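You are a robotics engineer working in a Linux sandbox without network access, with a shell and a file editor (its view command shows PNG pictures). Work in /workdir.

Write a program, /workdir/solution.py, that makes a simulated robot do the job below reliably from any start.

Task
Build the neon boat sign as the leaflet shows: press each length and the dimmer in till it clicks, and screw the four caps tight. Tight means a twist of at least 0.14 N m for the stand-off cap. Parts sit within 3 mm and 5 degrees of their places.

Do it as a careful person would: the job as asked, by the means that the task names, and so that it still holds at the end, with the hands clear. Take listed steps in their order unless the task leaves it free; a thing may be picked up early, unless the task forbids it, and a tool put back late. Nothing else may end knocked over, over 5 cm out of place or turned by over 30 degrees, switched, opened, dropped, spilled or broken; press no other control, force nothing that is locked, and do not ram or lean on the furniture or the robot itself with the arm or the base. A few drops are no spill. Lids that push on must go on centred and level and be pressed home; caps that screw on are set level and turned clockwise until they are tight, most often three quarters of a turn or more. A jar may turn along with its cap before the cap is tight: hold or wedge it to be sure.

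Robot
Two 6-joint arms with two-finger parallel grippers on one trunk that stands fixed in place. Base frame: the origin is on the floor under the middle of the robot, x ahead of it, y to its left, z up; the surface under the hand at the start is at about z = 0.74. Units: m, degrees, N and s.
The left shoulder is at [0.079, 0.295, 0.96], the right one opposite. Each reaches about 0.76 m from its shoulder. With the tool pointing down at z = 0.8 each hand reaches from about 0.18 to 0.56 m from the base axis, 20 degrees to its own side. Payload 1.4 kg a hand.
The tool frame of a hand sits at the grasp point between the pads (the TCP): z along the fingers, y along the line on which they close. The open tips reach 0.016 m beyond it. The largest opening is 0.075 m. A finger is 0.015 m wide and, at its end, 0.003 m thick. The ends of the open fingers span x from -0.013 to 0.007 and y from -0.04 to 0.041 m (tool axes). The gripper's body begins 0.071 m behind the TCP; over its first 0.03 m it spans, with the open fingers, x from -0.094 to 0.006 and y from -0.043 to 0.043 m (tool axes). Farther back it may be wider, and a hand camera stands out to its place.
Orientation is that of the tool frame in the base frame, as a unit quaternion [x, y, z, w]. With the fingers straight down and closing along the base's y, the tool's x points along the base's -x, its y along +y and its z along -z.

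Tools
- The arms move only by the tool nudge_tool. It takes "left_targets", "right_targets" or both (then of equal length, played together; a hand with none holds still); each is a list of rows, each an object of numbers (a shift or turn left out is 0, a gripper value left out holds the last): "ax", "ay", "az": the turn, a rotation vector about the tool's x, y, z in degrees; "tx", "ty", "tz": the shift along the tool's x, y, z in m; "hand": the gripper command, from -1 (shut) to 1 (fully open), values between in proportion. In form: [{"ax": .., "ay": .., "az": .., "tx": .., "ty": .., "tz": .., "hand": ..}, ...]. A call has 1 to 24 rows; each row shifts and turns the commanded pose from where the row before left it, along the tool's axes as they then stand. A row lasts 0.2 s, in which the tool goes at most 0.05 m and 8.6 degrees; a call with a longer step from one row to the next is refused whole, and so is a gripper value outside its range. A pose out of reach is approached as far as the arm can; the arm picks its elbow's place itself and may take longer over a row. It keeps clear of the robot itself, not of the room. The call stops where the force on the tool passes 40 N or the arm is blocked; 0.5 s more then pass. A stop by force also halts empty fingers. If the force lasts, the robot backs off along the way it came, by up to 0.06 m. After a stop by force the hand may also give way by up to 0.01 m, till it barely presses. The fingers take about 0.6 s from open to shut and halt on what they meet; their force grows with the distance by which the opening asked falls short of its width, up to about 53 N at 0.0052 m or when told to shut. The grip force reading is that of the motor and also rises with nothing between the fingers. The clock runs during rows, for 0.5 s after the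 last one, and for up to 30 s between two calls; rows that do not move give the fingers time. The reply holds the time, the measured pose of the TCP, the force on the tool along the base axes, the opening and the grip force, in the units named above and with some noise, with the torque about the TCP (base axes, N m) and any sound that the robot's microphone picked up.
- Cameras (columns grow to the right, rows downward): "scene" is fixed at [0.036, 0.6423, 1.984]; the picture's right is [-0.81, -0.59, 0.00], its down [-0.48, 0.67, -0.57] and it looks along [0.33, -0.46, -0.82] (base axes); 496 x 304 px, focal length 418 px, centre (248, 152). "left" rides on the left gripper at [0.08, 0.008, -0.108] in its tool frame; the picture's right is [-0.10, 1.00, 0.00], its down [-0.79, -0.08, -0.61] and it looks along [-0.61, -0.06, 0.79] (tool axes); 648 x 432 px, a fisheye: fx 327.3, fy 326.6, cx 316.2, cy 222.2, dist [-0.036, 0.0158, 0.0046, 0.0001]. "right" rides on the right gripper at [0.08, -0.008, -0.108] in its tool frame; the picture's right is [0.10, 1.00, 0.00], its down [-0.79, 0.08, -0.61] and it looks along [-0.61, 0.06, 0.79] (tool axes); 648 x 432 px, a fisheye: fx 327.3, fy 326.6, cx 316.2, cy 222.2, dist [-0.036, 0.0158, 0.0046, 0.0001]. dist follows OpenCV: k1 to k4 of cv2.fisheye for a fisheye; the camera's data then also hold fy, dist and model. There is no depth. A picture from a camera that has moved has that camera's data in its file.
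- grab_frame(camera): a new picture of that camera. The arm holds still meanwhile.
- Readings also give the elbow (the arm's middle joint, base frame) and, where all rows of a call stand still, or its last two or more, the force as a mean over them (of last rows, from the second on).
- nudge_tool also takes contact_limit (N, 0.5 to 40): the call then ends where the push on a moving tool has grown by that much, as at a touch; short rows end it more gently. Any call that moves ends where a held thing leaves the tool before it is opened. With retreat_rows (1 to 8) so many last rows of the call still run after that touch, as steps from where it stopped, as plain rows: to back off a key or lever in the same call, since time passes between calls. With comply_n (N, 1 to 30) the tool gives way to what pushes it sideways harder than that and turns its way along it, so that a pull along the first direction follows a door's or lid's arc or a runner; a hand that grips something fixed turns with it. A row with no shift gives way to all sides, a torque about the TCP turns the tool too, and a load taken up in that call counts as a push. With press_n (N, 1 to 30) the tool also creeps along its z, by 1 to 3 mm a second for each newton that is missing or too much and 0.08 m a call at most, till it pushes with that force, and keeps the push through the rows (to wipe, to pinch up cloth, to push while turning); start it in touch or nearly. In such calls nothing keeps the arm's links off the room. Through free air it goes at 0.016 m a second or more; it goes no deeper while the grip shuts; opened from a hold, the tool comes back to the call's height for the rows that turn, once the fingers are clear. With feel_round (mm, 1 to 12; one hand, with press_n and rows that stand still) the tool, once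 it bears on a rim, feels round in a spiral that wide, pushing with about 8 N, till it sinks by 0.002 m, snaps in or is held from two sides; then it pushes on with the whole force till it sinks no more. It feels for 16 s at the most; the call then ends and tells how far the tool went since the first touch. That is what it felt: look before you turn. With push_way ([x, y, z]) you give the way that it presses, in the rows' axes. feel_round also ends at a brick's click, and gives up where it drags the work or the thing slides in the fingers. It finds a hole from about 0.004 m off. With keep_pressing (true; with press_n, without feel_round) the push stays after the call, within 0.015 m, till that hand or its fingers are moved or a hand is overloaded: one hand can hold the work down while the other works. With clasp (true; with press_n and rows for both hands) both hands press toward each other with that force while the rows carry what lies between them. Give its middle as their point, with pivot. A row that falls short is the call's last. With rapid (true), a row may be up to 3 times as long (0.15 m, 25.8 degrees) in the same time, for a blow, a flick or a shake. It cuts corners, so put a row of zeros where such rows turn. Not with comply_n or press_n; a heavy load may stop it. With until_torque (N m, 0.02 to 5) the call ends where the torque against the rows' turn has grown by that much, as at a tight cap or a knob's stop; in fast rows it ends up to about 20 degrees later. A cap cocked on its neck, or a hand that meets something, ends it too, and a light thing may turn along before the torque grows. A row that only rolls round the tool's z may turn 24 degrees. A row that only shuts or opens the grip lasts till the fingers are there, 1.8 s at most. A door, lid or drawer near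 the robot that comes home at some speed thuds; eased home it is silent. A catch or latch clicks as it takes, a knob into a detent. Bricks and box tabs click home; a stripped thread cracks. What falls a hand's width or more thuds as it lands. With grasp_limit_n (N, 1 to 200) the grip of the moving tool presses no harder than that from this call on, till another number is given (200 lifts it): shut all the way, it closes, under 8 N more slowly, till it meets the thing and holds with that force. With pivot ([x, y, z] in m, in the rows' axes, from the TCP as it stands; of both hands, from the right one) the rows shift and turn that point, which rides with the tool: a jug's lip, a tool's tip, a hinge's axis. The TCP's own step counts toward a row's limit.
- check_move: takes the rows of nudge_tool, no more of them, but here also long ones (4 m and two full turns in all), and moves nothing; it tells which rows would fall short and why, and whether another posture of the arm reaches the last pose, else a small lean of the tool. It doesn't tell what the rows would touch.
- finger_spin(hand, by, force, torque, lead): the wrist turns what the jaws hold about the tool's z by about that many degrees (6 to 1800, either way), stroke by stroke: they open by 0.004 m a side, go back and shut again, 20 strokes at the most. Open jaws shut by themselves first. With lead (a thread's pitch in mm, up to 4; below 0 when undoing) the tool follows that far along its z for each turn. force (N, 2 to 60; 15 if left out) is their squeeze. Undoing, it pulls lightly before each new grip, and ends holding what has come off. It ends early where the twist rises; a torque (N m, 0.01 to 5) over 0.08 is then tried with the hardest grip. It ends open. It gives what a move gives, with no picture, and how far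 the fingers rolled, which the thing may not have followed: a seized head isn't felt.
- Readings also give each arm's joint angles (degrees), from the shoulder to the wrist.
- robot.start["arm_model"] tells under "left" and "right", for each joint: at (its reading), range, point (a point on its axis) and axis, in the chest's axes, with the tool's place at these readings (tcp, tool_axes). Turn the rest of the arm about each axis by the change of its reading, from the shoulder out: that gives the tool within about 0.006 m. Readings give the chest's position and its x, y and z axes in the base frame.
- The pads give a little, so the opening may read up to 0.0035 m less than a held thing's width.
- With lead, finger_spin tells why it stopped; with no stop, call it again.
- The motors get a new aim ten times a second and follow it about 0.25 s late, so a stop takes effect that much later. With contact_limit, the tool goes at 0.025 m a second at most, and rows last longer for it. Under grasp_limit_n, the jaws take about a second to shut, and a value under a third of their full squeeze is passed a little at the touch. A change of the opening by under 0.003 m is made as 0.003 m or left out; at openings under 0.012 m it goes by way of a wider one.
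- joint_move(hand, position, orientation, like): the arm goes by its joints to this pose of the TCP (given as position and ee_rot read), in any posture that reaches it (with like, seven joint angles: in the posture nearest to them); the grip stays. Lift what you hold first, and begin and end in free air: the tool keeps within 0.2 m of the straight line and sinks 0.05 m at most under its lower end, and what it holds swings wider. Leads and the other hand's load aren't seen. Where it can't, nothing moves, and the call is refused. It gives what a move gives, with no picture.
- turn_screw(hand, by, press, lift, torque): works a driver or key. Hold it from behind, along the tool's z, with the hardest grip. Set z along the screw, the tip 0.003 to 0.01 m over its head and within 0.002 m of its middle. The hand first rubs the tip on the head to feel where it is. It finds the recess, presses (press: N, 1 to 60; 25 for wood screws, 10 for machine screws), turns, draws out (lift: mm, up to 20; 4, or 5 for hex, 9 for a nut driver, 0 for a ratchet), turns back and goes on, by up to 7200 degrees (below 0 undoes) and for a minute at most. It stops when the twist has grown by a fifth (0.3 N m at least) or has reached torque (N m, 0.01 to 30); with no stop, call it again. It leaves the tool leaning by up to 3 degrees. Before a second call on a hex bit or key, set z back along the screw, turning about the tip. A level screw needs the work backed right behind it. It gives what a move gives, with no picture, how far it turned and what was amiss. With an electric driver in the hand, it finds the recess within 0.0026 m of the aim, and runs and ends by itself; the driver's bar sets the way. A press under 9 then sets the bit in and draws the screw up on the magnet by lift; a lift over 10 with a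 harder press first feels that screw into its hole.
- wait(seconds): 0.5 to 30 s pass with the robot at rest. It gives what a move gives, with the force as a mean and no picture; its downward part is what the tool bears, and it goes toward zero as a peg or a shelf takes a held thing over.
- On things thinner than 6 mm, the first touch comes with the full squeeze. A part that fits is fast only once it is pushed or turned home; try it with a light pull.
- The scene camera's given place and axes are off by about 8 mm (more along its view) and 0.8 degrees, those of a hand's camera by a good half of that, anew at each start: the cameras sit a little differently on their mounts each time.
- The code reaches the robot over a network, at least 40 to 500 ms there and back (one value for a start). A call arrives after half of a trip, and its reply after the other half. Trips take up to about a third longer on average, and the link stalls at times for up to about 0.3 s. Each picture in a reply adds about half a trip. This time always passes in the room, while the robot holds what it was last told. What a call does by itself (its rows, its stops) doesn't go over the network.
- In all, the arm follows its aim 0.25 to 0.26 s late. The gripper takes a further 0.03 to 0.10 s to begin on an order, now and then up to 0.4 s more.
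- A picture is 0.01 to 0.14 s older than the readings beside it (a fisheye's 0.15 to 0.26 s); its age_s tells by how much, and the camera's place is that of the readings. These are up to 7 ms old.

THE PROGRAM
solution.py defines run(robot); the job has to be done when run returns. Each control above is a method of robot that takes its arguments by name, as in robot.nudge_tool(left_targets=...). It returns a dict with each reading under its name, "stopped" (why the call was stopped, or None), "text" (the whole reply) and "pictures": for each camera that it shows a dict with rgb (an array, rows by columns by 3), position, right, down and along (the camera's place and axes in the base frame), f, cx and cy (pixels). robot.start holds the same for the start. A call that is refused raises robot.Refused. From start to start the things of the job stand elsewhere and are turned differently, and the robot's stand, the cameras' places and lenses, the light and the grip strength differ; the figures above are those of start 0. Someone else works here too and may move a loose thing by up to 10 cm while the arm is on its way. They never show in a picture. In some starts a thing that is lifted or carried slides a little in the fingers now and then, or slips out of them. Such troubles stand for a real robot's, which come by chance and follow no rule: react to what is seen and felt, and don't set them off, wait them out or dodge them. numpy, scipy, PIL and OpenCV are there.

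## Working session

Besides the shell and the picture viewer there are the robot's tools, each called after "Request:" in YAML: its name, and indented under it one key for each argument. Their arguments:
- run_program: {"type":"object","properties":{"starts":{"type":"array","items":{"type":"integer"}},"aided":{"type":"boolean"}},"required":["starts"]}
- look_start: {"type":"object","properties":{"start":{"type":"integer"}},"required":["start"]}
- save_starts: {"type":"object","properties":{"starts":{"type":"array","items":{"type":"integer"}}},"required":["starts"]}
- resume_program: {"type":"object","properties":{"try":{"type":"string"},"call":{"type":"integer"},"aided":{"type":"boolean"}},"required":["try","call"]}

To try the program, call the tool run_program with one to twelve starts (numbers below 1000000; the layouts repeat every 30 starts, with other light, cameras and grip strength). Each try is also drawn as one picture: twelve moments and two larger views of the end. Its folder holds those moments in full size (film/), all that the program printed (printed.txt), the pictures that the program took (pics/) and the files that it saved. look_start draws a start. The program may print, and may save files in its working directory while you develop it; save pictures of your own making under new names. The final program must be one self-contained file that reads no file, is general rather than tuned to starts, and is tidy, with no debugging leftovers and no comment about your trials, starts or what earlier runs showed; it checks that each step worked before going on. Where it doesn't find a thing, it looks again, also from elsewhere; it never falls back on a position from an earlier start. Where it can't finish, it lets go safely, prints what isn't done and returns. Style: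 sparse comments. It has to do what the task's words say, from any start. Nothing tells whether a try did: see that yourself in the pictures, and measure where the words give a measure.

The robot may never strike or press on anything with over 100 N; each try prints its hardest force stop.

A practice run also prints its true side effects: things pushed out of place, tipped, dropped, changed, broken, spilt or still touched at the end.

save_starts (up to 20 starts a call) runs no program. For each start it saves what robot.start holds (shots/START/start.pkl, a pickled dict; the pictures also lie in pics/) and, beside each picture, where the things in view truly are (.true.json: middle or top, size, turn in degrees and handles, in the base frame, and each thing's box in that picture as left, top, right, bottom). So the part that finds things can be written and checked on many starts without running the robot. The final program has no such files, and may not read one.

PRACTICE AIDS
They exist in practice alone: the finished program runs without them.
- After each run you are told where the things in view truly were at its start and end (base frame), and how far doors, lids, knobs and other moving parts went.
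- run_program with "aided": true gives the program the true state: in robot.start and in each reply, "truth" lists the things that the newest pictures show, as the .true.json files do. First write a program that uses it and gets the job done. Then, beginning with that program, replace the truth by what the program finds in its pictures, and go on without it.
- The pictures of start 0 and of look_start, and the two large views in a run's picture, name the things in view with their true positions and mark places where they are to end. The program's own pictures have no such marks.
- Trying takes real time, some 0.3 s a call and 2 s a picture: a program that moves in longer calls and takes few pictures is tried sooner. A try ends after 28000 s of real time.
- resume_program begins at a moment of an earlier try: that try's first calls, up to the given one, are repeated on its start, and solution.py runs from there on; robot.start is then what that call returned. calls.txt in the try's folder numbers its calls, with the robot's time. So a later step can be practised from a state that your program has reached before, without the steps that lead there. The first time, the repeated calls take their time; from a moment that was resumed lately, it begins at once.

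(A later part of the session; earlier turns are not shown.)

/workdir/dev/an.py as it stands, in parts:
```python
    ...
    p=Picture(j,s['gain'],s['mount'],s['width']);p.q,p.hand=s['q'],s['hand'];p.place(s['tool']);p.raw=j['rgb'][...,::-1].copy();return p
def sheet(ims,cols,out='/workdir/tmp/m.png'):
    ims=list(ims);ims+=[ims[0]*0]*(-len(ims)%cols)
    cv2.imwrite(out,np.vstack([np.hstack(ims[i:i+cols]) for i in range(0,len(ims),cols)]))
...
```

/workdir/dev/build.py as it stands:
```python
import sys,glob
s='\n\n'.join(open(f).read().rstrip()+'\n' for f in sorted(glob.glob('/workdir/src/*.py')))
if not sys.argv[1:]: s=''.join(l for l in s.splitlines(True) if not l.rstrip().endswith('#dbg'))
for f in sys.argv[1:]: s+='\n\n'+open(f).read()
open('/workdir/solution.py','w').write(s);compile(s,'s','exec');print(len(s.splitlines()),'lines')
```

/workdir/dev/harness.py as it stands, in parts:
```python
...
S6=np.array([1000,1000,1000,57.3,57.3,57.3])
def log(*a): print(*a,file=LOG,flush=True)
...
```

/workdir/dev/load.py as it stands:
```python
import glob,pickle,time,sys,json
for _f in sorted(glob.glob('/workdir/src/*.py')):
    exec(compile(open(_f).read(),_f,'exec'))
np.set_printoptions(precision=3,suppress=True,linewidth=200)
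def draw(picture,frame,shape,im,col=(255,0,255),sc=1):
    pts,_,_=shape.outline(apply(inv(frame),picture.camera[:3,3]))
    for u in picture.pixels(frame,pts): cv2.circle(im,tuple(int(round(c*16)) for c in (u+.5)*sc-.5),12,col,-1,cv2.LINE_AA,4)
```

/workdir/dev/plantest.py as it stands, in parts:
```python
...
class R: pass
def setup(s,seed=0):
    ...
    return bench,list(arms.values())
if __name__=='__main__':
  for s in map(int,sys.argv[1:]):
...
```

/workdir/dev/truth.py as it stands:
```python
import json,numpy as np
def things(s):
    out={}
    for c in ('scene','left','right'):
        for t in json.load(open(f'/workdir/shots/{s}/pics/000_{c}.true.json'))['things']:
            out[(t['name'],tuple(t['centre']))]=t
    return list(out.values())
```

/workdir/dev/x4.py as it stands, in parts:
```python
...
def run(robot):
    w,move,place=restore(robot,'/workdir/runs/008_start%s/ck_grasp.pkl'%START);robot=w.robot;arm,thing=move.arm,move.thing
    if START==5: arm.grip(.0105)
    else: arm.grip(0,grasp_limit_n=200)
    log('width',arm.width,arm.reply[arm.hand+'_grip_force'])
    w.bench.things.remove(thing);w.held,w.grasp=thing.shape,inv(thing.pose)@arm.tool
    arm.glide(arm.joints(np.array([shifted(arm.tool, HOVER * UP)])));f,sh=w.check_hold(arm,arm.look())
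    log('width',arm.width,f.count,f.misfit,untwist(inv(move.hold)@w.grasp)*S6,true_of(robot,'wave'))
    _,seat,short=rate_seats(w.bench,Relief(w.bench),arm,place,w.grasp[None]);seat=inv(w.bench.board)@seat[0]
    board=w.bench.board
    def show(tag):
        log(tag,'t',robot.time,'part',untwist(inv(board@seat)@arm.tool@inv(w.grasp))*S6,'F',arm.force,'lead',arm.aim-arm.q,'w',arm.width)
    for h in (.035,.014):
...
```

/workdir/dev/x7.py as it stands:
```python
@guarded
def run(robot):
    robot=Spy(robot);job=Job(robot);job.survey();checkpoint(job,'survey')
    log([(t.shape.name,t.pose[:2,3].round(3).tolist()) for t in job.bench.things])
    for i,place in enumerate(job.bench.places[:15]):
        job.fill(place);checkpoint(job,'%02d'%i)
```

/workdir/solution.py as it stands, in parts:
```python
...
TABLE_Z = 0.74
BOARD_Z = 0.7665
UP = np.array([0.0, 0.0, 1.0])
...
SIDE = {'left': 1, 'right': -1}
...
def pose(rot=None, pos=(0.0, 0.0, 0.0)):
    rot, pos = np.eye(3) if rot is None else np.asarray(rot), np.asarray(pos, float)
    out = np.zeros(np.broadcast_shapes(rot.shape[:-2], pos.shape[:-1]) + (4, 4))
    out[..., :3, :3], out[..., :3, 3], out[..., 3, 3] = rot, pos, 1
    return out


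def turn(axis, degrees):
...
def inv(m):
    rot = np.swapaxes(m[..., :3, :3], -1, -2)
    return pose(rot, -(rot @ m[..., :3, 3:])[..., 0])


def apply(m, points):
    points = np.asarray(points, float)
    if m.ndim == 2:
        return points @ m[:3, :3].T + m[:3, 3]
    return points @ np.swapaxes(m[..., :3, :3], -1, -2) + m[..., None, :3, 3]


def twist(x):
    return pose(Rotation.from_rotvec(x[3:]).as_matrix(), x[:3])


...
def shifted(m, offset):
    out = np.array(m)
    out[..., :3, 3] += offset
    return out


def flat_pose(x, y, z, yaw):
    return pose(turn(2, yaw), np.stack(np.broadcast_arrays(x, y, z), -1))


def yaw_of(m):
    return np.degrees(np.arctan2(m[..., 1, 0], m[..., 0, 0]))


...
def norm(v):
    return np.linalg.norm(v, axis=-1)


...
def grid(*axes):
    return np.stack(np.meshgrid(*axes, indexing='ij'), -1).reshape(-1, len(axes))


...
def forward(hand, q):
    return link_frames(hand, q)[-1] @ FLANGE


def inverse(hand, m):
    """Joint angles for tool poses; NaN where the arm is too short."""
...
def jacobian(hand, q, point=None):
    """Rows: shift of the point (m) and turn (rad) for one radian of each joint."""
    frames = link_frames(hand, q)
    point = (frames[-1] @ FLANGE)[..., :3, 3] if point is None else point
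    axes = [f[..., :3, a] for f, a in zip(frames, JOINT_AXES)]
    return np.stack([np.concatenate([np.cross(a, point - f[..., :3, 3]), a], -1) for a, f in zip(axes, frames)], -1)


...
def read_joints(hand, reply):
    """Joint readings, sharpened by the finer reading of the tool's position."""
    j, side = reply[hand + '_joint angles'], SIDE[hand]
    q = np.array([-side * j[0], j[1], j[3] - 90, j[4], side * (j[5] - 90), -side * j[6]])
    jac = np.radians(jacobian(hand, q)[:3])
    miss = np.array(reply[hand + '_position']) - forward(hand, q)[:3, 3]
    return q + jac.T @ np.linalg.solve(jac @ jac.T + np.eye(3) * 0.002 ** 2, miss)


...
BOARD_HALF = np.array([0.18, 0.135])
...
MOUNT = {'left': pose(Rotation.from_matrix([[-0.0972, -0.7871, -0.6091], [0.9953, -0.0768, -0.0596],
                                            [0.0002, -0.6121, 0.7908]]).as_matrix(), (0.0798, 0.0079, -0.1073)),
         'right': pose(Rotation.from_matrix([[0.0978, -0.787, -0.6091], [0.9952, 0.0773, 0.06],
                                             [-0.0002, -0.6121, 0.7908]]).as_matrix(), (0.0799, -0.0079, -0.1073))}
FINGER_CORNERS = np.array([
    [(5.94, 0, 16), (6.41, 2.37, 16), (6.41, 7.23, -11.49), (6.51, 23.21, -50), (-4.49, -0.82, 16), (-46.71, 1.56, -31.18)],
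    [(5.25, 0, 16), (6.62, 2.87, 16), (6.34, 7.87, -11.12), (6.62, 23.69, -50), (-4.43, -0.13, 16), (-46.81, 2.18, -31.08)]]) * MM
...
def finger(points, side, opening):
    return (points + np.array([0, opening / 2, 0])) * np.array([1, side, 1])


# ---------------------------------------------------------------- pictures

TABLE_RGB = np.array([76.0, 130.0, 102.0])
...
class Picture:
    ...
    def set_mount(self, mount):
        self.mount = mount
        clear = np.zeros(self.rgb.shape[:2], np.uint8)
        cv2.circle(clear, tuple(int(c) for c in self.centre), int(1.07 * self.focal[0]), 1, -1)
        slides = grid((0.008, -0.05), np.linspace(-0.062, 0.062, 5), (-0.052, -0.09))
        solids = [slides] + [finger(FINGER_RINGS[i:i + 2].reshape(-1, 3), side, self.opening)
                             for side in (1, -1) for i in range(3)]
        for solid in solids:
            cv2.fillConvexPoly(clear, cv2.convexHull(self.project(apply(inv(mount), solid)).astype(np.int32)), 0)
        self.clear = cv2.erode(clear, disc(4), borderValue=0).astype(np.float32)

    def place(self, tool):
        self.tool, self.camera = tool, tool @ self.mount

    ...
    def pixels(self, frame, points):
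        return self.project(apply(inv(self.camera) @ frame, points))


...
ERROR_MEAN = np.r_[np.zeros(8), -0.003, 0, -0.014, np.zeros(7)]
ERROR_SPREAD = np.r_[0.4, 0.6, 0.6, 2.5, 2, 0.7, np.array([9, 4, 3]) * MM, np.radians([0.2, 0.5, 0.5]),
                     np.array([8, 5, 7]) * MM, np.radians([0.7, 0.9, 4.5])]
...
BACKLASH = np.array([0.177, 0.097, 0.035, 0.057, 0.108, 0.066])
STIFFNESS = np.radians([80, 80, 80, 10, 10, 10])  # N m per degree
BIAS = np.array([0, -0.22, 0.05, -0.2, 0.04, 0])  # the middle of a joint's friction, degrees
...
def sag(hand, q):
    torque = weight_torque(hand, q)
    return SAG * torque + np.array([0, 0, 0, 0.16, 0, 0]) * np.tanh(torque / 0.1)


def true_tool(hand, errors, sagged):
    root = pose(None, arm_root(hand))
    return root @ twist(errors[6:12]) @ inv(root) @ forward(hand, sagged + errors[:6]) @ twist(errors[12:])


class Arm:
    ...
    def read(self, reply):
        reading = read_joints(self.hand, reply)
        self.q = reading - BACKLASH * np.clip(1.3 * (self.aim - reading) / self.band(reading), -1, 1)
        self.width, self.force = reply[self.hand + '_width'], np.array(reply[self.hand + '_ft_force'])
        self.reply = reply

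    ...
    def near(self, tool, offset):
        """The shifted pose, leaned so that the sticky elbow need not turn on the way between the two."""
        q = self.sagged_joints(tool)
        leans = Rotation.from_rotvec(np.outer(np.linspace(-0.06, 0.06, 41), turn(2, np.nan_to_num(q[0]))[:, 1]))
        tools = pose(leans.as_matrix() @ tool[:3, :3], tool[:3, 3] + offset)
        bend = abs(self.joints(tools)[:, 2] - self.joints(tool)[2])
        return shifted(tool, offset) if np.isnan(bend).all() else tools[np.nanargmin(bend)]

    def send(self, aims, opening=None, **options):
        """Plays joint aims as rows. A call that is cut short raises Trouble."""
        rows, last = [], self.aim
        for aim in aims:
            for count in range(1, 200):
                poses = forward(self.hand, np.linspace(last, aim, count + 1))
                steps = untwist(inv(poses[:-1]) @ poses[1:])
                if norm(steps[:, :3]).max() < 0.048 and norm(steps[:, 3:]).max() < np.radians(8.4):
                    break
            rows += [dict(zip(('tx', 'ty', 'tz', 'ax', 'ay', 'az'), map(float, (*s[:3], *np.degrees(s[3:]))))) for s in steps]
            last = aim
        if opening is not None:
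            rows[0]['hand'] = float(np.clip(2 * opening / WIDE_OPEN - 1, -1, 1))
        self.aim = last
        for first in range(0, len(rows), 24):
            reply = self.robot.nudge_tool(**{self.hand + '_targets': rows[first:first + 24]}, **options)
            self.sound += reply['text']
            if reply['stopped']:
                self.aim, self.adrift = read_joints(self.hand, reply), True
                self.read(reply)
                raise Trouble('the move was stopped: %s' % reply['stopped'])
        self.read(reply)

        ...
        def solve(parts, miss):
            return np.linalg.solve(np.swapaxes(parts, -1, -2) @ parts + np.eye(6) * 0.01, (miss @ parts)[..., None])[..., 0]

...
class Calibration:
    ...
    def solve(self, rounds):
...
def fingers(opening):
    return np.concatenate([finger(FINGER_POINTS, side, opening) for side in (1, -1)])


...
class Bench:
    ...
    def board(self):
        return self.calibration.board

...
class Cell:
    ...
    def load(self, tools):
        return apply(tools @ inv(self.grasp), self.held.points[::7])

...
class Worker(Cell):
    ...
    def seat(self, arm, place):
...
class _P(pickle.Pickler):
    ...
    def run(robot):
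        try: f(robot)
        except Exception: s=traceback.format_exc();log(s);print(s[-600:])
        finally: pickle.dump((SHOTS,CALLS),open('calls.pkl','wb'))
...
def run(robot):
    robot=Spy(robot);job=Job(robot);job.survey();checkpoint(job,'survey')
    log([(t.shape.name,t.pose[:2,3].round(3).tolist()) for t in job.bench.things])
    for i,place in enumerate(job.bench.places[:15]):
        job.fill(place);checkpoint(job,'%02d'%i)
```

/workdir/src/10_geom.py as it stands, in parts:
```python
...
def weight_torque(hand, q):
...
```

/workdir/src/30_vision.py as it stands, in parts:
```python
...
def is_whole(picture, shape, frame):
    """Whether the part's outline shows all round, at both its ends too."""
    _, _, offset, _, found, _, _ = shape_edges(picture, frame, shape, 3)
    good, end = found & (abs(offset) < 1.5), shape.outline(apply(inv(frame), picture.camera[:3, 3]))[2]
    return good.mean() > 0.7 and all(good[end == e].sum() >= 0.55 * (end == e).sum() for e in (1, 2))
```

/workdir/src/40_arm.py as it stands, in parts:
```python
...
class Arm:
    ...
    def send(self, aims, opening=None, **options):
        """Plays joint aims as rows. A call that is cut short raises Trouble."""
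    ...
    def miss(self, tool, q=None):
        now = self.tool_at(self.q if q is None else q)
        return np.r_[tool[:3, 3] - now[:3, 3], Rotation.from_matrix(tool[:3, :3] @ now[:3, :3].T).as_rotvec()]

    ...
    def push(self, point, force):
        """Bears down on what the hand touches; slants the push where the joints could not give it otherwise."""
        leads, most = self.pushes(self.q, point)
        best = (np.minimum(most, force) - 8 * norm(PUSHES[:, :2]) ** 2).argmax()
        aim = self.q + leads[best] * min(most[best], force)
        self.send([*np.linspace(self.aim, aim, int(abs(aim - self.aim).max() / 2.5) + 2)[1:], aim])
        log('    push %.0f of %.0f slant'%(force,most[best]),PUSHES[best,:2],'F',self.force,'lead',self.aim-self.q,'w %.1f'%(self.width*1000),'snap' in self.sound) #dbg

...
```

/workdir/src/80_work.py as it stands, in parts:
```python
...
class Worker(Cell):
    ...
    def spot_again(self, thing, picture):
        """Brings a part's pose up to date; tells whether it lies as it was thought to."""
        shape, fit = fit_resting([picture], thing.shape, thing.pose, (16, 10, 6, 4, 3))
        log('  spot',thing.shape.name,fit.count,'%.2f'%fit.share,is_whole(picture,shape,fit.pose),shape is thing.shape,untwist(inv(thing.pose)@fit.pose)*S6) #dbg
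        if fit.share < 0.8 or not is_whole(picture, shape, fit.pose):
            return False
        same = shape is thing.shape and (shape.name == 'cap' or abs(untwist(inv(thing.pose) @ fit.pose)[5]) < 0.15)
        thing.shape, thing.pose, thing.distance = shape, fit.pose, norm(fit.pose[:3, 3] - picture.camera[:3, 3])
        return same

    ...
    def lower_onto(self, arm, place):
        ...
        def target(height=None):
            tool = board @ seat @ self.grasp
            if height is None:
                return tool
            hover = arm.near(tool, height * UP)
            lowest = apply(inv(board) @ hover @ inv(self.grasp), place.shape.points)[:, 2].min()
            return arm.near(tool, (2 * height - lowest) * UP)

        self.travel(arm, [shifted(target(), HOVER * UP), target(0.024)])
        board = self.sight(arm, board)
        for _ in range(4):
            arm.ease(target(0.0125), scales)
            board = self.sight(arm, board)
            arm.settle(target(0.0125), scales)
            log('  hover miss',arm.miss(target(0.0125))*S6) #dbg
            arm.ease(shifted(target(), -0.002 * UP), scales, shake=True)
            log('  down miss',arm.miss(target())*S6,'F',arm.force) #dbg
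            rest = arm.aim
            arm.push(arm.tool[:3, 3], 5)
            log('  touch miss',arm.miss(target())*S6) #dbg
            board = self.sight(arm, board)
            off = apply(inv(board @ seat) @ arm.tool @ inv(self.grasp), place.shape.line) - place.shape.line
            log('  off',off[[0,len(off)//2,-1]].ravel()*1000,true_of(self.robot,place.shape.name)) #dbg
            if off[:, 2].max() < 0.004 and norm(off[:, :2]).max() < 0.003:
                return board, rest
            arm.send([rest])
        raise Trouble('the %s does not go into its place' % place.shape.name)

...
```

```bash
cd /workdir; cat > dev/mock.py <<'E'
# crude stand-in for the robot: play-operator joints, flat-shaded pictures, height-only contact.  usage: mock.py START [troubles]
import os,sys,time as _t
exec(open('/workdir/dev/plantest.py').read().split("if __name__")[0])
RGB=dict(red=(200,40,40),orange=(240,140,30),yellow=(235,220,60),green=(40,200,60),blue=(30,110,230),purple=(140,60,200),pink=(240,130,190),white=(230,230,230),grey=(130,130,132))
class Mock:
    class Refused(Exception): pass
    def __init__(s,start,trouble=0):
        s.start=pickle.load(open(f'/workdir/shots/{start%40}/start.pkl','rb'));s.t=0;s.rng=np.random.default_rng(start);s.trouble=trouble
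        b,_=setup(start%40);s.board=b.board;s.things=b.things;s.places=b.places
        s.q={h:read_joints(h,s.start) for h in SIDE};s.aim={h:v.copy() for h,v in s.q.items()};s.w={h:.075 for h in SIDE};s.F={h:np.zeros(3) for h in SIDE}
        s.err={h:ERROR_MEAN+ERROR_SPREAD*s.rng.normal(size=18)*.6 for h in SIDE};s.held={};s.text='';s.fixed=[];s.rays={};s.stopped=None;s.turned={}
        s.tex=np.full((1080,1440,3),45,np.uint8)
        for p in s.places[:14]: cv2.polylines(s.tex,[np.int32((apply(p.seat,p.shape.line)[:,:2]+BOARD_HALF)*4000*16)],False,(150,150,150),11,cv2.LINE_AA,4)
    def tool(s,h,q=None):
        q=s.q[h] if q is None else q;return true_tool(h,s.err[h],q+sag(h,q))
    def reply(s):
        r=dict(time_s=s.t,stopped=s.stopped,text=s.text,pictures={});s.text='';s.stopped=None
        for h,q in s.q.items():
            q=q+BACKLASH*np.clip(s.aim[h]-q,-1,1);side=SIDE[h];r[h+'_joint angles']=[-side*q[0],q[1],0,q[2]+90,q[3],side*q[4]+90,-side*q[5]]
            r[h+'_position']=forward(h,q)[:3,3];r[h+'_width']=s.w[h];r[h+'_ft_force']=s.F[h];r[h+'_moment']=[0,0,0];r[h+'_grip_force']=0
        return r
    def seat_of(s,t,frame):
        for p in s.places:
            if p.shape is t.shape:
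                for a in p.shape.turns if t.shape.name!='cap' else [yaw_of(inv(s.board@p.seat)@frame)]:
                    f=s.board@p.seat@pose(turn(2,a))
                    if norm((apply(frame,t.shape.line)-apply(f,t.shape.line))[:,:2]).max()<.0028: return f
    def floor(s,pts): return np.where((abs(apply(inv(s.board),pts)[:,:2])-BOARD_HALF).max(1)<0,BOARD_Z,TABLE_Z)
    def gap(s,h,q):
        T=s.tool(h,q);pts=apply(T,fingers(s.w[h])[::3]);g=(pts[:,2]-s.floor(pts)).min();s.on=None
        for t in s.things:
            if t is s.held.get(h,[0])[0]:
                f=T@s.held[h][1];pts=apply(f,t.shape.points[::3]);fl=s.floor(pts);seat=s.seat_of(t,f)
                if fl.max()>.75 and seat is not None: e=apply(f,t.shape.line)[:,2].mean()-BOARD_Z-.003
                else: e=(pts[:,2]-fl-.0085*(fl>.75)).min()
                if e<g: g=e;s.on=(t,seat)
            elif s.w[h]<.004 and t.pose[2,3]>.76:
                tip=apply(T,(0,0,.016))
                if norm((apply(t.pose,t.shape.line)-tip)[:,:2]).min()<.006: g=tip[2]-t.pose[2,3]-.015;s.on=(t,s.seat_of(t,t.pose))
        return g
    def go(s,h,aim):
        assert np.isfinite(aim).all(),'row out of reach'
        s.aim[h]=aim;b=np.array([.5,1.6,1.15,1.15,1.1,.85])+s.rng.normal(size=6)*.08;q=np.clip(s.q[h],aim-BIAS-b,aim-BIAS+b);s.F[h]=np.zeros(3)
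        if s.tool(h,q)[2,3]<.9 and s.gap(h,q)<0:
            J=np.radians(jacobian(h,s.q[h])[:3]);C=J/STIFFNESS@np.degrees(J).T;held=abs(s.gap(h,s.q[h]))<.0003
            d=(s.tool(h)[:3,3]-s.tool(h,q)[:3,3]) if held else UP*-s.gap(h,q)
            F=np.linalg.solve(C,d) if held and d[2]>.004 else UP*-s.gap(h,q)/C[2,2]
            q=s.q[h] if held and d[2]>.004 else q+np.degrees(J).T@F/STIFFNESS;s.F[h]=F;s.gap(h,q)
            if s.on and s.on[1] is not None and F[2]>20 and s.on[0] not in s.fixed and s.on[0].shape.name!='cap': s.fixed.append(s.on[0]);s.text+='heard: snap'
        s.q[h]=q
        if h in s.held:
            t=s.held[h][0];t.pose=s.tool(h)@s.held[h][1]
            if t.pose[2,3]>.8 and s.rng.random()<.004*s.trouble: print('  [slips out]',t.shape.name,s.t);s.drop(h);s.w[h]=0
            elif t.pose[2,3]>.8 and s.rng.random()<.01*s.trouble: print('  [slides]',t.shape.name,s.t);s.held[h]=(t,twist(np.array([.003,0,.002,0,.1,0])*s.rng.normal(size=6))@s.held[h][1])
    def drop(s,h):
        t=s.held.pop(h)[0];seat=s.seat_of(t,t.pose)
        if seat is not None and t.pose[2,3]<BOARD_Z+.011: t.pose=seat;return
        f=t.pose@t.shape.to_upright;up=t.shape.upright;z=s.floor(f[None,:3,3])[0];z+=.0085*(z>.75)
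        if f[2,2]>.75 or not up.on_side: t.shape=up;t.pose=flat_pose(*f[:2,3],z,yaw_of(f))
        else: t.shape=up.on_side;t.pose=flat_pose(*apply(f,(0,0,.0075))[:2],z,yaw_of(f)+180*(f[2,1]<0))
    def hand(s,h,v):
        w=.0375*(v+1)
        if h in s.held:
            if w>s.held[h][0].shape.width: s.drop(h);s.w[h]=w
            return
        T=s.tool(h)
        for t in s.things:
            p=apply(inv(T)@t.pose,t.shape.line+.007*UP);near=(abs(p[:,0])<.012)&(abs(p[:,1])<s.w[h]/2-t.shape.width/2+.002)&(p[:,2]<.019)&(p[:,2]>-.005)
            if w<t.shape.width and near.any() and t not in s.fixed:
                s.held[h]=(t,shifted(inv(T)@t.pose,(0,-p[near,1].mean(),0)));s.w[h]=t.shape.width-.0003;return
        s.w[h]=w
    def nudge_tool(s,**k):
        for h in SIDE:
            rows=k.get(h+'_targets',[]);assert len(rows)<=24
            for r in rows:
                x=np.r_[[r.get(a,0) for a in('tx','ty','tz')],np.radians([r.get(a,0) for a in('ax','ay','az')])];assert np.isfinite(x).all() and norm(x[:3])<.05
                if 'hand' in r: s.hand(h,r['hand'])
                s.go(h,inverse(h,forward(h,s.aim[h])@twist(x)));s.t+=.2
            for t in s.things:
                if s.trouble and t.pose[2,3]<.745 and not s.held and norm(t.pose[:3,3]-s.tool(h)[:3,3])<.12 and s.rng.random()<.02*s.trouble:
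                    f=shifted(t.pose,np.r_[s.rng.uniform(-.07,.07,2),0]);L=apply(f,t.shape.line)
                    if s.floor(apply(f,t.shape.points*(1.3,2,1))).max()<.75 and all(o is t or norm(apply(o.pose,o.shape.line)[:,None]-L).min()>.03 for o in s.things): t.pose=f;print('  [moved]',t.shape.name,s.t)
        s.t+=.8;return s.reply()
    def joint_move(s,hand,position,orientation,like=None):
        s.go(hand,inverse(hand,pose(Rotation.from_quat(orientation).as_matrix(),position)));s.t+=2;return s.reply()
    def grab_frame(s,camera):
        shot=dict(s.start['pictures'][camera]);P=Picture(shot,np.ones(3),MOUNT[camera],0);P.place(s.tool(camera))
        if camera not in s.rays:
            d=(grid(np.arange(432),np.arange(648))[:,::-1]-P.centre)/P.focal;r=norm(d);a=np.linspace(0,1.5,500);a=np.interp(r,a*np.polyval([*P.dist[::-1],1],a*a),a)
            s.rays[camera]=np.float32(np.c_[d*(np.sin(a)/np.maximum(r,1e-9))[:,None],np.cos(a)]).reshape(432,648,3)
        M=inv(s.board)@P.camera;R=s.rays[camera]@np.float32(M[:3,:3].T);k=M[2,3]/np.maximum(-R[...,2],1e-3);at=(M[:2,3]+R[...,:2]*k[...,None]+BOARD_HALF)*4000
        im=cv2.remap(s.tex,*np.float32(at).transpose(2,0,1),cv2.INTER_LINEAR,borderValue=tuple(TABLE_RGB));im=cv2.resize(im,None,fx=2,fy=2)
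        def fill(px,c):
            if abs(px).max()<1e4: cv2.fillConvexPoly(im,cv2.convexHull(np.int32((px*2+.5)*16)),c,8,4)
        for t in sorted(s.things,key=lambda t:t.pose[2,3]):
            if apply(inv(P.camera),t.pose[:3,3])[2]>.02:
                r=P.pixels(t.pose,t.shape.rings)
                for pair in zip(r,r[1:]): fill(np.concatenate(pair),RGB[t.shape.colour])
        for c,side in zip(FINGER_CORNERS,(SIDE[camera],-SIDE[camera])):
            c=finger(np.r_[c,[(-.05,.01,-.06)]],side,s.w[camera])
            for idx in ([0,1,2,5,4],[2,3,6,5]): fill(P.pixels(P.tool,c[idx]),(25,25,28))
        shot['rgb']=cv2.resize(im,None,fx=.5,fy=.5,interpolation=cv2.INTER_AREA);s.t+=.4;s.n=getattr(s,'n',0)+1
        if os.environ.get('PICS'): cv2.imwrite('mock%03d.png'%(s.n-1),shot['rgb'][...,::-1])
        r=s.reply();r['pictures']={camera:shot};return r
if __name__=='__main__':
    os.makedirs('/workdir/tmp/m'+sys.argv[1],exist_ok=True);os.chdir('/workdir/tmp/m'+sys.argv[1]);m=Mock(int(sys.argv[1]),float(sys.argv[2]) if sys.argv[2:] else 0)
    import types;sol=types.ModuleType('sol');sys.modules['sol']=sol;exec(compile(open('/workdir/solution.py').read(),'/workdir/solution.py','exec'),sol.__dict__)
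    t0=_t.time();sol.run(m);print('t %.0f cpu %.0f fixed %d'%(m.t,_t.time()-t0,len(m.fixed)))
E
export OMP_NUM_THREADS=1 OPENBLAS_NUM_THREADS=1; timeout 500 python3 dev/mock.py 0; head -c 5000 tmp/m0/log.txt
```

```text
s not go into its place' % place.shape.name)
sol.Trouble: the wave does not go into its place

During handling of the above exception, another exception occurred:

Traceback (most recent call last):
  File "/workdir/solution.py", line 1675, in run
    try: f(robot)
         ~^^^^^^^
  File "/workdir/solution.py", line 1686, in run
    job.fill(place);checkpoint(job,'%02d'%i)
    ~~~~~~~~^^^^^^^
  File "/workdir/solution.py", line 1629, in fill
    self.recover()
    ~~~~~~~~~~~~^^
  File "/workdir/solution.py", line 1617, in recover
    raise SystemError #dbg
    ^^^^^^^^^^^^^^^^^
SystemError

t 160 cpu 13 fixed 0
checkpoint survey call 52 t 84.40000000000039
[('mast', [0.404, 0.269]), ('jib', [0.53, 0.327]), ('mainsail', [0.55, 0.203]), ('pennant', [0.737, 0.376]), ('long gleam', [0.643, 0.191]), ('short gleam', [0.548, 0.427]), ('dimmer', [0.331, 0.258]), ('hull', [0.304, 0.09]), ('deck line', [0.452, 0.21]), ('wave', [0.655, -0.377]), ('sun', [0.6, -0.583]), ('horizon', [0.39, -0.587]), ('gull', [0.511, -0.365]), ('cap', [0.599, -0.355]), ('gull', [0.449, -0.286]), ('cap', [0.687, -0.206]), ('wave', [0.393, -0.379]), ('cap', [0.307, -0.251]), ('cap', [0.3, -0.204])]
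MOVE wave right cost 0.5 spot None flip False from [ 0.39 -0.38] hold [ 1.97  1.04 19.4 ] tilt 12 t 84.40000000000039 call 52
  spot wave 77 0.99 True True [ 1.12 -1.1  -0.48  0.04 -0.05  0.2 ]
  close 52 0.98 [-0.09  0.01 -0.25  0.04 -0.03 -0.03] open 0.033
  grip miss [ 0.28 -0.33 -0.37 -0.12 -0.03 -0.51]
  hold pic 26 w 11.7 38 1.00 0.02 [-0.19  0.3  -0.33  0.44 -0.38  0.14]
  hold pic 27 w 11.7 38 1.00 0.03 [ 0.   -0.   -0.    0.01 -0.03  0.01]
  board 135 0.95 [ 1.2   0.73 -0.03  0.01  0.04 -0.17] sd [0.23 0.11 0.23 0.11 0.13 0.08]
  hold pic 28 w 11.7 38 1.00 0.05 [ 0.02  0.02 -0.04  0.13 -0.09  0.04]
  board 126 0.94 [-0.02  0.09 -0.01 -0.03 -0.01  0.01] sd [0.26 0.09 0.25 0.12 0.12 0.08]
  hover miss [-0.6  -0.75 -1.85  0.23  0.8   0.07]
  down miss [-11.99 -10.    -7.51  -1.56   3.32  -0.52] F [0.   0.   2.97]
    push 5 of 32 slant [0. 0.] F [0.   0.   0.82] lead [-0.07  1.64  1.22  0.79  0.1   0.08] w 11.7 False
  touch miss [-13.86 -12.5   -9.26  -1.97   3.79  -0.61]
  hold pic 29 w 11.7 38 1.00 0.02 [-0.03 -0.02  0.01  0.02  0.12 -0.06]
  board 133 0.93 [-0.95 -0.62  0.07  0.02 -0.    0.13] sd [0.18 0.09 0.19 0.11 0.11 0.07]
  off [-12.49  15.38  11.4  -12.54  15.9    9.29 -12.57  16.4    7.19] []
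  hold pic 30 w 11.7 38 1.00 0.03 [ 0.03  0.03  0.08 -0.22 -0.03  0.02]
  board 121 0.88 [ 0.36  0.34 -0.03  0.03  0.03 -0.04] sd [0.26 0.1  0.24 0.11 0.12 0.08]
  hover miss [ 0.13  0.38  2.31  0.85 -0.17 -0.03]
  down miss [ 9.7   2.88 -7.45  0.85 -2.49  1.13] F [-1.19 -0.87  4.61]
    push 5 of 34 slant [0. 0.] F [0.   0.   0.52] lead [-0.02  1.46  0.94 -0.15 -0.12 -0.09] w 11.7 False
  touch miss [ 9.41  2.36 -7.5   0.79 -2.44  1.12]
  hold pic 31 w 11.7 38 1.00 0.03 [ 0.02 -0.03 -0.03 -0.03 -0.08  0.05]
  board 128 0.93 [-0.34 -0.21 -0.03 -0.04 -0.01  0.01] sd [0.21 0.08 0.19 0.11 0.11 0.07]
  off [  2.97  -8.94   6.58   2.97 -10.05   7.46   2.93 -11.1    8.37] []
  hold pic 32 w 11.7 38 1.00 0.02 [-0.08 -0.02 -0.11  0.26  0.1  -0.07]
  board 124 0.91 [ 0.16  0.02  0.05  0.03 -0.   -0.02] sd [0.26 0.1  0.25 0.12 0.12 0.08]
  hover miss [ 0.58  0.55  1.89  0.84 -0.08 -0.27]
  down miss [ 5.98  0.56 -7.1   0.38 -1.41  0.63] F [-0.75 -0.69  3.8 ]
    push 5 of 33 slant [0. 0.] F [0.   0.   0.13] lead [-0.01  1.46  0.94 -0.04 -0.09 -0.05] w 11.7 False
  touch miss [ 5.63  0.1  -7.05  0.33 -1.37  0.6 ]
  hold pic 33 w 11.7 38 1.00 0.02 [ 0.01  0.    0.03 -0.07  0.02 -0.  ]
  board 122 0.91 [-0.15 -0.02 -0.07 -0.02  0.02  0.02] sd [0.25 0.08 0.2  0.1  0.11 0.08]
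  off [ 0.33 -5.41  6.77  0.34 -6.06  7.1   0.32 -6.66  7.46] []
  hold pic 34 w 11.7 37 0.97 0.07 [-0.   -0.   -0.04  0.04 -0.03  0.  ]
  board 123 0.90 [ 0.12 -0.01  0.05  0.01 -0.01 -0.02] sd [0.26 0.1  0.25 0.12 0.12 0.08]
  hover miss [-0.45 -0.64 -2.27  0.56  0.17 -0.06]
  down miss [-10.77  -3.76  -7.43   0.06   3.06  -1.07] F [-0.41 -0.54  3.87]
    push 5 of 32 slant [0. 0.] F [0.   0.   0.23] lead [-0.    1.54  1.02  0.44  0.2   0.05] w 11.7 False
  touch miss [-11.58  -4.46  -7.68  -0.04   3.22  -1.09]
  hold pic 35 w 11.7 38 1.00 0.02 [-0.01  0.01  0.02  0.21  0.03 -0.01]
  board 137 0.95 [-0.05 -0.03  0.06 -0.02 -0.02  0.02] sd [0.17 0.09 0.22 0.11 0.11 0.06]
  off [-4.47 11.65  7.66 -4.5  12.75  7.65 -4.49 13.8   7.52] []
TROUBLE the wave does not go into its place
Traceback (most recent call last):
  File "/workdir/solution.py", line 1626, in fill
    self.advance(place)
    ~~~~~~~~~~~~^^^^^^^
  File "/workdir/solution.py", line 1609, in advance
    self.seat(move.arm, place)
    ~~~~~~~~~^^^^^^^^^^^^^^^^^
  File "/workdir/solution.py", line 1572, in seat
    board, rest = self.lower_onto(arm, place)
                  ~~~~~~~~~~~~~~~^^^^^^^^^^^^
  File "/workdir/solution.py", line 1555, in lower_onto
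    raise Trouble('the %s does not go into its place' % place.shape.name)
sol.Trouble: the wave does not go into its place

During handling of the above exception, another exception occurred:

Traceback (most recent call last):
  File "/workdir/solution.py", line 1675, in run
    try: f(robot)
         ~^^^^^^^
  File "/workdir/solution.py", line 1686, in run
    job.fill(place);checkpoint(job,'%02d'%i)
    ~~~~~~~~^^^^^^^
  File "/workdir/solution.py", line 1629, in fill
    self.recover()
    ~~~~~~~~~~~~^^
  File "/workdir/solution.py", line 1617, in recover
    raise SystemError #dbg
    ^^^^^^^^^^^^^^^^^
SystemError
```

```bash
cd /workdir; cat > dev/sub.py <<'E'
def sub(f,*pairs):
    s=open(f).read()
    for a,b in zip(pairs[::2],pairs[1::2]):
        assert s.count(a)==1,(f,a,s.count(a));s=s.replace(a,b)
    open(f,'w').write(s)
E
python3 - <<'E'
exec(open('dev/sub.py').read())
s=open('dev/mock.py').read()
a=s.index("        s.aim[h]=aim;b=");b=s.index("            if s.on and s.on[1]")
s=s[:a]+"""        lag=(aim+s.aim[h])/2;s.aim[h]=aim;b=np.array([.5,1.6,1.15,1.15,1.1,.85])+s.rng.normal(size=6)*.05;q=np.clip(s.q[h],lag-BIAS-b,lag-BIAS+b);s.F[h]=np.zeros(3)
        if s.tool(h,q)[2,3]<.9 and s.gap(h,q)<-1e-5 and s.gap(h,q)<s.gap(h,s.q[h]):
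            J=jacobian(h,s.q[h])[:3];tau=(s.q[h]-q)*STIFFNESS;s.F[h]=np.linalg.lstsq(J.T,tau,rcond=None)[0];F=s.F[h];lo,hi=s.q[h],q
            for _ in range(6):
                mid=(lo+hi)/2
                if s.gap(h,mid)<0: hi=mid
                else: lo=mid
            q=lo;s.gap(h,hi)
"""+s[b:]
s=s.replace("            for t in s.things:\n                if s.trouble","            if rows: s.go(h,s.aim[h])\n            for t in s.things:\n                if s.trouble")
s=s.replace("s.go(hand,inverse(hand,pose(Rotation.from_quat(orientation).as_matrix(),position)));","s.aim[hand]=inverse(hand,pose(Rotation.from_quat(orientation).as_matrix(),position));s.go(hand,s.aim[hand]);")
open('dev/mock.py','w').write(s)
sub('src/80_work.py',"""shifted(target(), -0.002 * UP), scales, shake=True)""","""shifted(target(), -0.003 * UP), scales, shake=True)""",
"""            arm.push(arm.tool[:3, 3], 5)
            log('  touch miss',arm.miss(target())*S6) #dbg
""","","""            arm.send([rest])
""","")
E
python3 dev/build.py dev/harness.py dev/x7.py; export OMP_NUM_THREADS=1 OPENBLAS_NUM_THREADS=1; timeout 500 python3 dev/mock.py 0; grep -E "MOVE|TROUBLE|PRESSED|off " tmp/m0/log.txt | cut -c1-150 | head -70
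```

```text
1683 lines
ot go into its place' % place.shape.name)
sol.Trouble: the pennant does not go into its place

During handling of the above exception, another exception occurred:

Traceback (most recent call last):
  File "/workdir/solution.py", line 1672, in run
    try: f(robot)
         ~^^^^^^^
  File "/workdir/solution.py", line 1683, in run
    job.fill(place);checkpoint(job,'%02d'%i)
    ~~~~~~~~^^^^^^^
  File "/workdir/solution.py", line 1626, in fill
    self.recover()
    ~~~~~~~~~~~~^^
  File "/workdir/solution.py", line 1614, in recover
    raise SystemError #dbg
    ^^^^^^^^^^^^^^^^^
SystemError

t 477 cpu 26 fixed 5
MOVE wave right cost 0.5 spot None flip False from [ 0.39 -0.38] hold [ 1.97  1.04 19.4 ] tilt 12 t 84.40000000000039 call 52
  off [0.8  2.43 0.89 0.8  2.38 1.43 0.8  2.34 1.9 ] []
  PRESSED wave True
MOVE wave right cost 5.3 spot [ 0.49 -0.46] flip False from [ 0.66 -0.38] hold [ 3.8   4.59 19.97] tilt 34 t 130.80000000000067 call 82
MOVE wave right cost 0.5 spot None flip False from [ 0.49 -0.46] hold [ 1.97  1.04 19.4 ] tilt 12 t 158.99999999999994 call 100
  off [ 0.15 -0.75  1.23  0.15 -0.93  1.45  0.15 -1.09  1.64] []
  PRESSED wave True
MOVE hull right cost 0.2 spot None flip False from [0.3  0.09] hold [  1.55 -15.    18.5 ] tilt 0 t 195.79999999999913 call 125
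TROUBLE the hull does not lie as it was seen
MOVE hull right cost 0.2 spot None flip False from [0.3  0.09] hold [  1.55 -15.    18.5 ] tilt 0 t 203.79999999999893 call 130
TROUBLE the hull does not lie as it was seen
MOVE hull right cost 0.2 spot None flip False from [0.3  0.09] hold [  1.55 -15.    18.5 ] tilt 0 t 210.7999999999988 call 135
TROUBLE the hull does not lie as it was seen
MOVE hull right cost 0.2 spot None flip False from [0.3  0.09] hold [  1.55 -15.    18.5 ] tilt 0 t 217.79999999999865 call 140
TROUBLE the hull does not lie as it was seen
MOVE hull right cost 0.2 spot None flip False from [0.3  0.09] hold [  1.55 -15.    18.5 ] tilt 0 t 224.7999999999985 call 145
TROUBLE the hull does not lie as it was seen
MOVE hull right cost 0.2 spot None flip False from [0.3  0.09] hold [  1.55 -15.    18.5 ] tilt 0 t 231.59999999999837 call 150
  off [-0.33  0.62  2.75 -0.2   1.    2.2  -0.33  1.36  1.86] []
  PRESSED hull True
MOVE deck line left cost 3.6 spot [0.39 0.41] flip True from [0.45 0.21] hold [-0.55 -3.31 20.28] tilt 14 t 268.99999999999767 call 178
MOVE deck line left cost 0.2 spot None flip False from [0.39 0.41] hold [-2.23  0.   19.4 ] tilt 12 t 297.1999999999967 call 194
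  off [-1.29 -0.49  2.28 -1.29 -0.55  1.91 -1.3  -0.61  1.55] []
  PRESSED deck line True
MOVE mast left cost 0.8 spot None flip False from [0.4  0.27] hold [-5.92 -0.   19.56] tilt 24 t 337.9999999999956 call 222
  off [ 0.7  -2.21  1.96  0.7  -2.11  1.61  0.7  -2.01  1.28] []
  PRESSED mast True
MOVE pennant left cost 8.9 spot [0.68 0.36] flip True from [0.74 0.38] hold [-18.57  -3.31  20.29] tilt 43 t 382.39999999999446 call 252
MOVE pennant left cost 4.8 spot None flip False from [0.68 0.36] hold [-14.57   0.    18.51] tilt 41 t 409.79999999999364 call 270
  off [-3.24 -0.66  0.66 -3.24 -0.76  0.31 -3.24 -0.85  0.03] []
  off [-4.07 -2.08  1.25 -4.07 -2.28  0.83 -4.08 -2.45  0.49] []
  off [-3.89 -2.05  1.3  -3.89 -2.28  0.89 -3.9  -2.46  0.57] []
  off [-4.05 -2.32  1.27 -4.05 -2.42  0.86 -4.06 -2.49  0.53] []
TROUBLE the pennant does not go into its place
```

```bash
cd /workdir; grep -A3 -m1 "MOVE hull" tmp/m0/log.txt; tail -42 tmp/m0/log.txt | head -22 | cut -c1-170
```

```text
MOVE hull right cost 0.2 spot None flip False from [0.3  0.09] hold [  1.55 -15.    18.5 ] tilt 0 t 195.79999999999913 call 125
  spot hull 105 1.00 False True [ 1.08  0.79 -0.43  0.13 -0.15 -0.31]
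TROUBLE the hull does not lie as it was seen
MOVE hull right cost 0.2 spot None flip False from [0.3  0.09] hold [  1.55 -15.    18.5 ] tilt 0 t 203.79999999999893 call 130
  hold pic 88 w 11.7 16 1.00 0.00 [-0.08 -0.01 -0.02  0.3   0.19 -0.06]
  board 276 0.76 [-0.09 -0.01 -0.07  0.02 -0.01  0.03] sd [0.41 0.15 0.21 0.09 0.06 0.12]
  off [-3.89 -2.05  1.3  -3.89 -2.28  0.89 -3.9  -2.46  0.57] []
  hold pic 89 w 11.7 16 1.00 0.00 [ 0.03  0.01  0.03 -0.28 -0.14  0.04]
  board 325 0.81 [ 0.14  0.    0.08 -0.04  0.01 -0.05] sd [0.37 0.15 0.23 0.09 0.05 0.09]
  hover miss [-1.54  0.52 -6.91  0.39  0.06 -0.12]
  down miss [ 2.23 -3.68 -0.56 -1.07 -0.94 -0.09] F [-2.96  1.77  3.47]
  hold pic 90 w 11.7 16 1.00 0.00 [-0.05 -0.01 -0.03  0.21  0.14 -0.05]
  board 277 0.76 [-0.08 -0.02 -0.08  0.02 -0.    0.02] sd [0.41 0.15 0.2  0.09 0.06 0.12]
  off [-4.05 -2.32  1.27 -4.05 -2.42  0.86 -4.06 -2.49  0.53] []
TROUBLE the pennant does not go into its place
Traceback (most recent call last):
  File "/workdir/solution.py", line 1623, in fill
    self.advance(place)
    ~~~~~~~~~~~~^^^^^^^
  File "/workdir/solution.py", line 1606, in advance
    self.seat(move.arm, place)
    ~~~~~~~~~^^^^^^^^^^^^^^^^^
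  File "/workdir/solution.py", line 1569, in seat
    board, rest = self.lower_onto(arm, place)
                  ~~~~~~~~~~~~~~~^^^^^^^^^^^^
  File "/workdir/solution.py", line 1552, in lower_onto
```

```bash
cd /workdir; python3 - <<'E'
exec(open('dev/sub.py').read())
sub('dev/mock.py',"b=np.array([.5,1.6,1.15,1.15,1.1,.85])+","b=np.array([.5,.1+.15*abs(weight_torque(h,s.q[h])[1]),1.15,1.15,1.1,.85])+")
sub('src/80_work.py',"""        if fit.share < 0.8 or not is_whole(picture, shape, fit.pose):
""","""        if fit.share < 0.8 or np.sqrt(np.trace(fit.covariance[:2, :2])) > 0.002:
""","is_whole(picture,shape,fit.pose),shape is","'sd %.1f'%(1000*np.sqrt(np.trace(fit.covariance[:2,:2]))),shape is")
E
python3 dev/build.py dev/harness.py dev/x7.py; export OMP_NUM_THREADS=1 OPENBLAS_NUM_THREADS=1; (timeout 500 python3 dev/mock.py 2 | tail -5 &  timeout 500 python3 dev/mock.py 0 | tail -5; wait); for s in 0 2; do grep -E "MOVE|TROUBLE|PRESSED|off " tmp/m$s/log.txt | awk '/MOVE/{printf "\n%s %s %s %s",$2,$3,$4,$5;next}/off/{printf " .";next}{printf " %s",$0}' | tr '\n' ';'; echo; done
```

```text
1683 lines
t 929 cpu 48 fixed 10
t 879 cpu 51 fixed 12
;wave right cost 0.5 .   PRESSED wave True;wave right cost 5.3;wave right cost 0.5 .   PRESSED wave True;hull right cost 0.2 .   PRESSED hull True;deck line left cost;deck line left cost .   PRESSED deck line True;mast left cost 0.8 .   PRESSED mast True;pennant left cost 9.0 TROUBLE the pennant does not lie as it was seen;pennant left cost 8.9 TROUBLE the pennant does not lie as it was seen;pennant left cost 8.9 TROUBLE the pennant does not lie as it was seen;pennant left cost 8.9 TROUBLE the pennant does not lie as it was seen;pennant left cost 8.9 TROUBLE the pennant does not lie as it was seen;pennant left cost 8.9 TROUBLE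 the pennant does not lie as it was seen;jib left cost 0.7 .   PRESSED jib True;mainsail left cost 2.9 .   PRESSED mainsail True;horizon right cost 3.1;horizon right cost 0.3 .   PRESSED horizon True;sun right cost 5.0;sun right cost 1.2 .   PRESSED sun True;long gleam left cost;long gleam left cost;long gleam left cost .   PRESSED long gleam True;short gleam left cost;short gleam left cost TROUBLE the short gleam does not lie as it was seen;short gleam left cost TROUBLE the short gleam does not lie as it was seen;short gleam left cost TROUBLE the short gleam does not lie as it was seen;short gleam left cost TROUBLE the short gleam does not lie as it was seen;short gleam left cost TROUBLE the short gleam does not lie as it was seen;gull right cost 1.9 TROUBLE the fingers have missed the gull;gull right cost 1.9 .   PRESSED gull True;gull right cost 2.5 TROUBLE the fingers have missed the gull;gull right cost 2.5 TROUBLE the fingers have missed the gull;gull right cost 2.5 TROUBLE the fingers have missed the gull;gull right cost 2.5 TROUBLE the fingers have missed the gull;gull right cost 2.5 TROUBLE the fingers have missed the gull;gull right cost 2.5 TROUBLE the fingers have missed the gull;dimmer left cost 0.7 .   PRESSED dimmer True
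;wave right cost 0.5 .   PRESSED wave True;wave right cost 0.5 .   PRESSED wave True;hull left cost 4.4;hull right cost 0.4 .   PRESSED hull True;deck line left cost;deck line left cost . .   PRESSED deck line False;mast left cost 0.4 .   PRESSED mast True;pennant left cost 4.7;pennant left cost 1.8 TROUBLE the pennant does not lie as it was seen;pennant left cost 1.8 TROUBLE the pennant does not lie as it was seen;pennant left cost 1.8 TROUBLE the pennant does not lie as it was seen;pennant left cost 1.8 TROUBLE the pennant does not lie as it was seen;pennant left cost 1.8 TROUBLE the pennant does not lie as it was seen;jib left cost 0.8 .   PRESSED jib True;mainsail right cost 1.5 .   PRESSED mainsail True;horizon right cost 2.9;horizon right cost 0.2 .   PRESSED horizon True;sun right cost 1.5 . .   PRESSED sun False;long gleam left cost;long gleam left cost . .   PRESSED long gleam True;short gleam left cost;short gleam left cost .   PRESSED short gleam True;gull right cost 1.8 TROUBLE the fingers have missed the gull;gull right cost 1.8 TROUBLE the fingers have missed the gull;gull right cost 1.8 TROUBLE the fingers have missed the gull;gull right cost 1.8 TROUBLE the fingers have missed the gull;gull right cost 1.8 TROUBLE the fingers have missed the gull;gull right cost 1.8 TROUBLE the fingers have missed the gull;gull right cost 1.7 TROUBLE the fingers have missed the gull;gull right cost 1.7 TROUBLE the fingers have missed the gull;gull right cost 1.7 TROUBLE the fingers have missed the gull;gull right cost 1.7 TROUBLE the fingers have missed the gull;gull right cost 1.7 TROUBLE the fingers have missed the gull;gull right cost 1.7 TROUBLE the fingers have missed the gull;dimmer left cost 0.7 . .   PRESSED dimmer True
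```

```bash
cd /workdir; grep -h "spot " tmp/m0/log.txt tmp/m2/log.txt | grep -v MOVE | awk '{k=$2" "$3; if(k!=p)print; p=k}' | cut -c1-110; grep -A4 -m1 "MOVE gull" tmp/m2/log.txt
```

```text
  spot wave 77 0.99 sd 0.5 True [ 1.04 -1.13 -0.55  0.04 -0.05  0.14]
  spot wave 78 1.00 sd 0.9 True [ 4.13 -0.85 -0.77  0.02 -0.09  0.36]
  spot wave 77 0.99 sd 0.5 True [-1.12  0.48  1.11  0.06 -0.05  0.46]
  spot hull 107 1.00 sd 0.3 True [ 1.05  0.68 -0.5   0.11 -0.15 -0.3 ]
  spot deck line 67 1.00 sd 0.4 True [ 2.46  0.7  -0.66 -0.04  0.04  0.25]
  spot mast 85 1.00 sd 0.7 True [-2.35  0.12  0.32 -0.14 -0.07  0.1 ]
  spot pennant 33 1.00 sd 2.5 True [ 0.17 -1.73  1.17 -0.01  0.01 -0.2 ]
  spot jib 97 1.00 sd 0.3 True [-0.18 -0.12 -0.51  0.05  0.13 -0.  ]
  spot mainsail 100 1.00 sd 0.5 True [ 2.38 -0.98 -0.43  0.13  0.03 -0.09]
  spot horizon 71 1.00 sd 0.4 True [ 0.25  0.37 -0.56 -0.04  0.03  0.02]
  spot sun 74 0.95 sd 0.7 True [ 1.39  0.43 -0.67 -0.01  0.08  0.02]
  spot sun 75 1.00 sd 0.6 True [ 0.37  0.66  1.17 -0.    0.11  0.91]
  spot long gleam 51 1.00 sd 1.7 True [-0.29 -0.16  0.11 -0.02 -0.05  0.1 ]
  spot short gleam 35 1.00 sd 1.0 True [-0.12 -0.47  0.14  0.    0.01  0.08]
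  spot gull 42 0.93 sd 1.3 True [ 1.32 -0.43 -0.23  0.03 -0.02 -0.31]
  spot gull 41 0.91 sd 1.3 True [-0.76 -0.38  0.57  0.01  0.06  0.28]
  spot gull 43 0.98 sd 0.8 True [ 1.54 -1.7  -0.23 -0.02 -0.02  0.02]
  spot dimmer 44 1.00 sd 0.8 True [ 0.19 -0.   -0.19 -0.02 -0.01  0.23]
  spot wave 77 1.00 sd 0.4 True [-0.18 -0.62 -0.66  0.01 -0.03  0.19]
  spot hull 106 1.00 sd 0.2 True [ 1.09  0.52 -0.54  0.08 -0.05 -0.03]
  spot hull 108 1.00 sd 0.5 True [-0.56  0.79  1.03  0.04 -0.14 -0.08]
  spot deck line 67 1.00 sd 0.4 True [ 0.14  0.56 -0.58 -0.02  0.03  0.08]
  spot mast 85 1.00 sd 0.5 True [-0.83 -0.39 -0.38 -0.16 -0.05 -0.15]
  spot pennant 33 1.00 sd 0.7 True [-0.57 -0.73 -0.03 -0.01  0.    0.24]
  spot jib 97 1.00 sd 0.3 True [-0.87  1.02 -1.02 -0.01  0.11 -0.04]
  spot mainsail 106 1.00 sd 0.6 True [ 1.56  0.63 -0.75  0.06 -0.14 -0.24]
  spot horizon 71 1.00 sd 0.4 True [ 2.04  0.54 -0.6  -0.01  0.04  0.3 ]
  spot sun 75 0.99 sd 0.8 True [-0.14  1.23 -0.42 -0.    0.04  0.31]
  spot long gleam 51 1.00 sd 0.5 True [ 0.34  0.1  -0.16 -0.01  0.01 -0.01]
  spot short gleam 35 1.00 sd 1.0 True [-1.46 -1.23  0.2  -0.02  0.01 -0.35]
  spot gull 47 1.00 sd 0.5 True [ 0.48 -0.35 -0.3  -0.04  0.   -0.07]
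  spot dimmer 44 1.00 sd 0.6 True [ 3.35 -1.32 -1.05 -0.02 -0.02  1.23]
MOVE gull right cost 1.8 spot None flip False from [ 0.39 -0.54] hold [11.82 -0.36 25.  ] tilt 0 t 732.000000000011 call 472
  spot gull 47 1.00 sd 0.5 True [ 0.48 -0.35 -0.3  -0.04  0.   -0.07]
  close 45 1.00 [ 0.09 -0.23 -0.36 -0.01  0.04  0.1 ] open 0.033
  grip miss [ 0.19  0.01 -0.03  0.32 -0.18 -0.06]
TROUBLE the fingers have missed the gull
```

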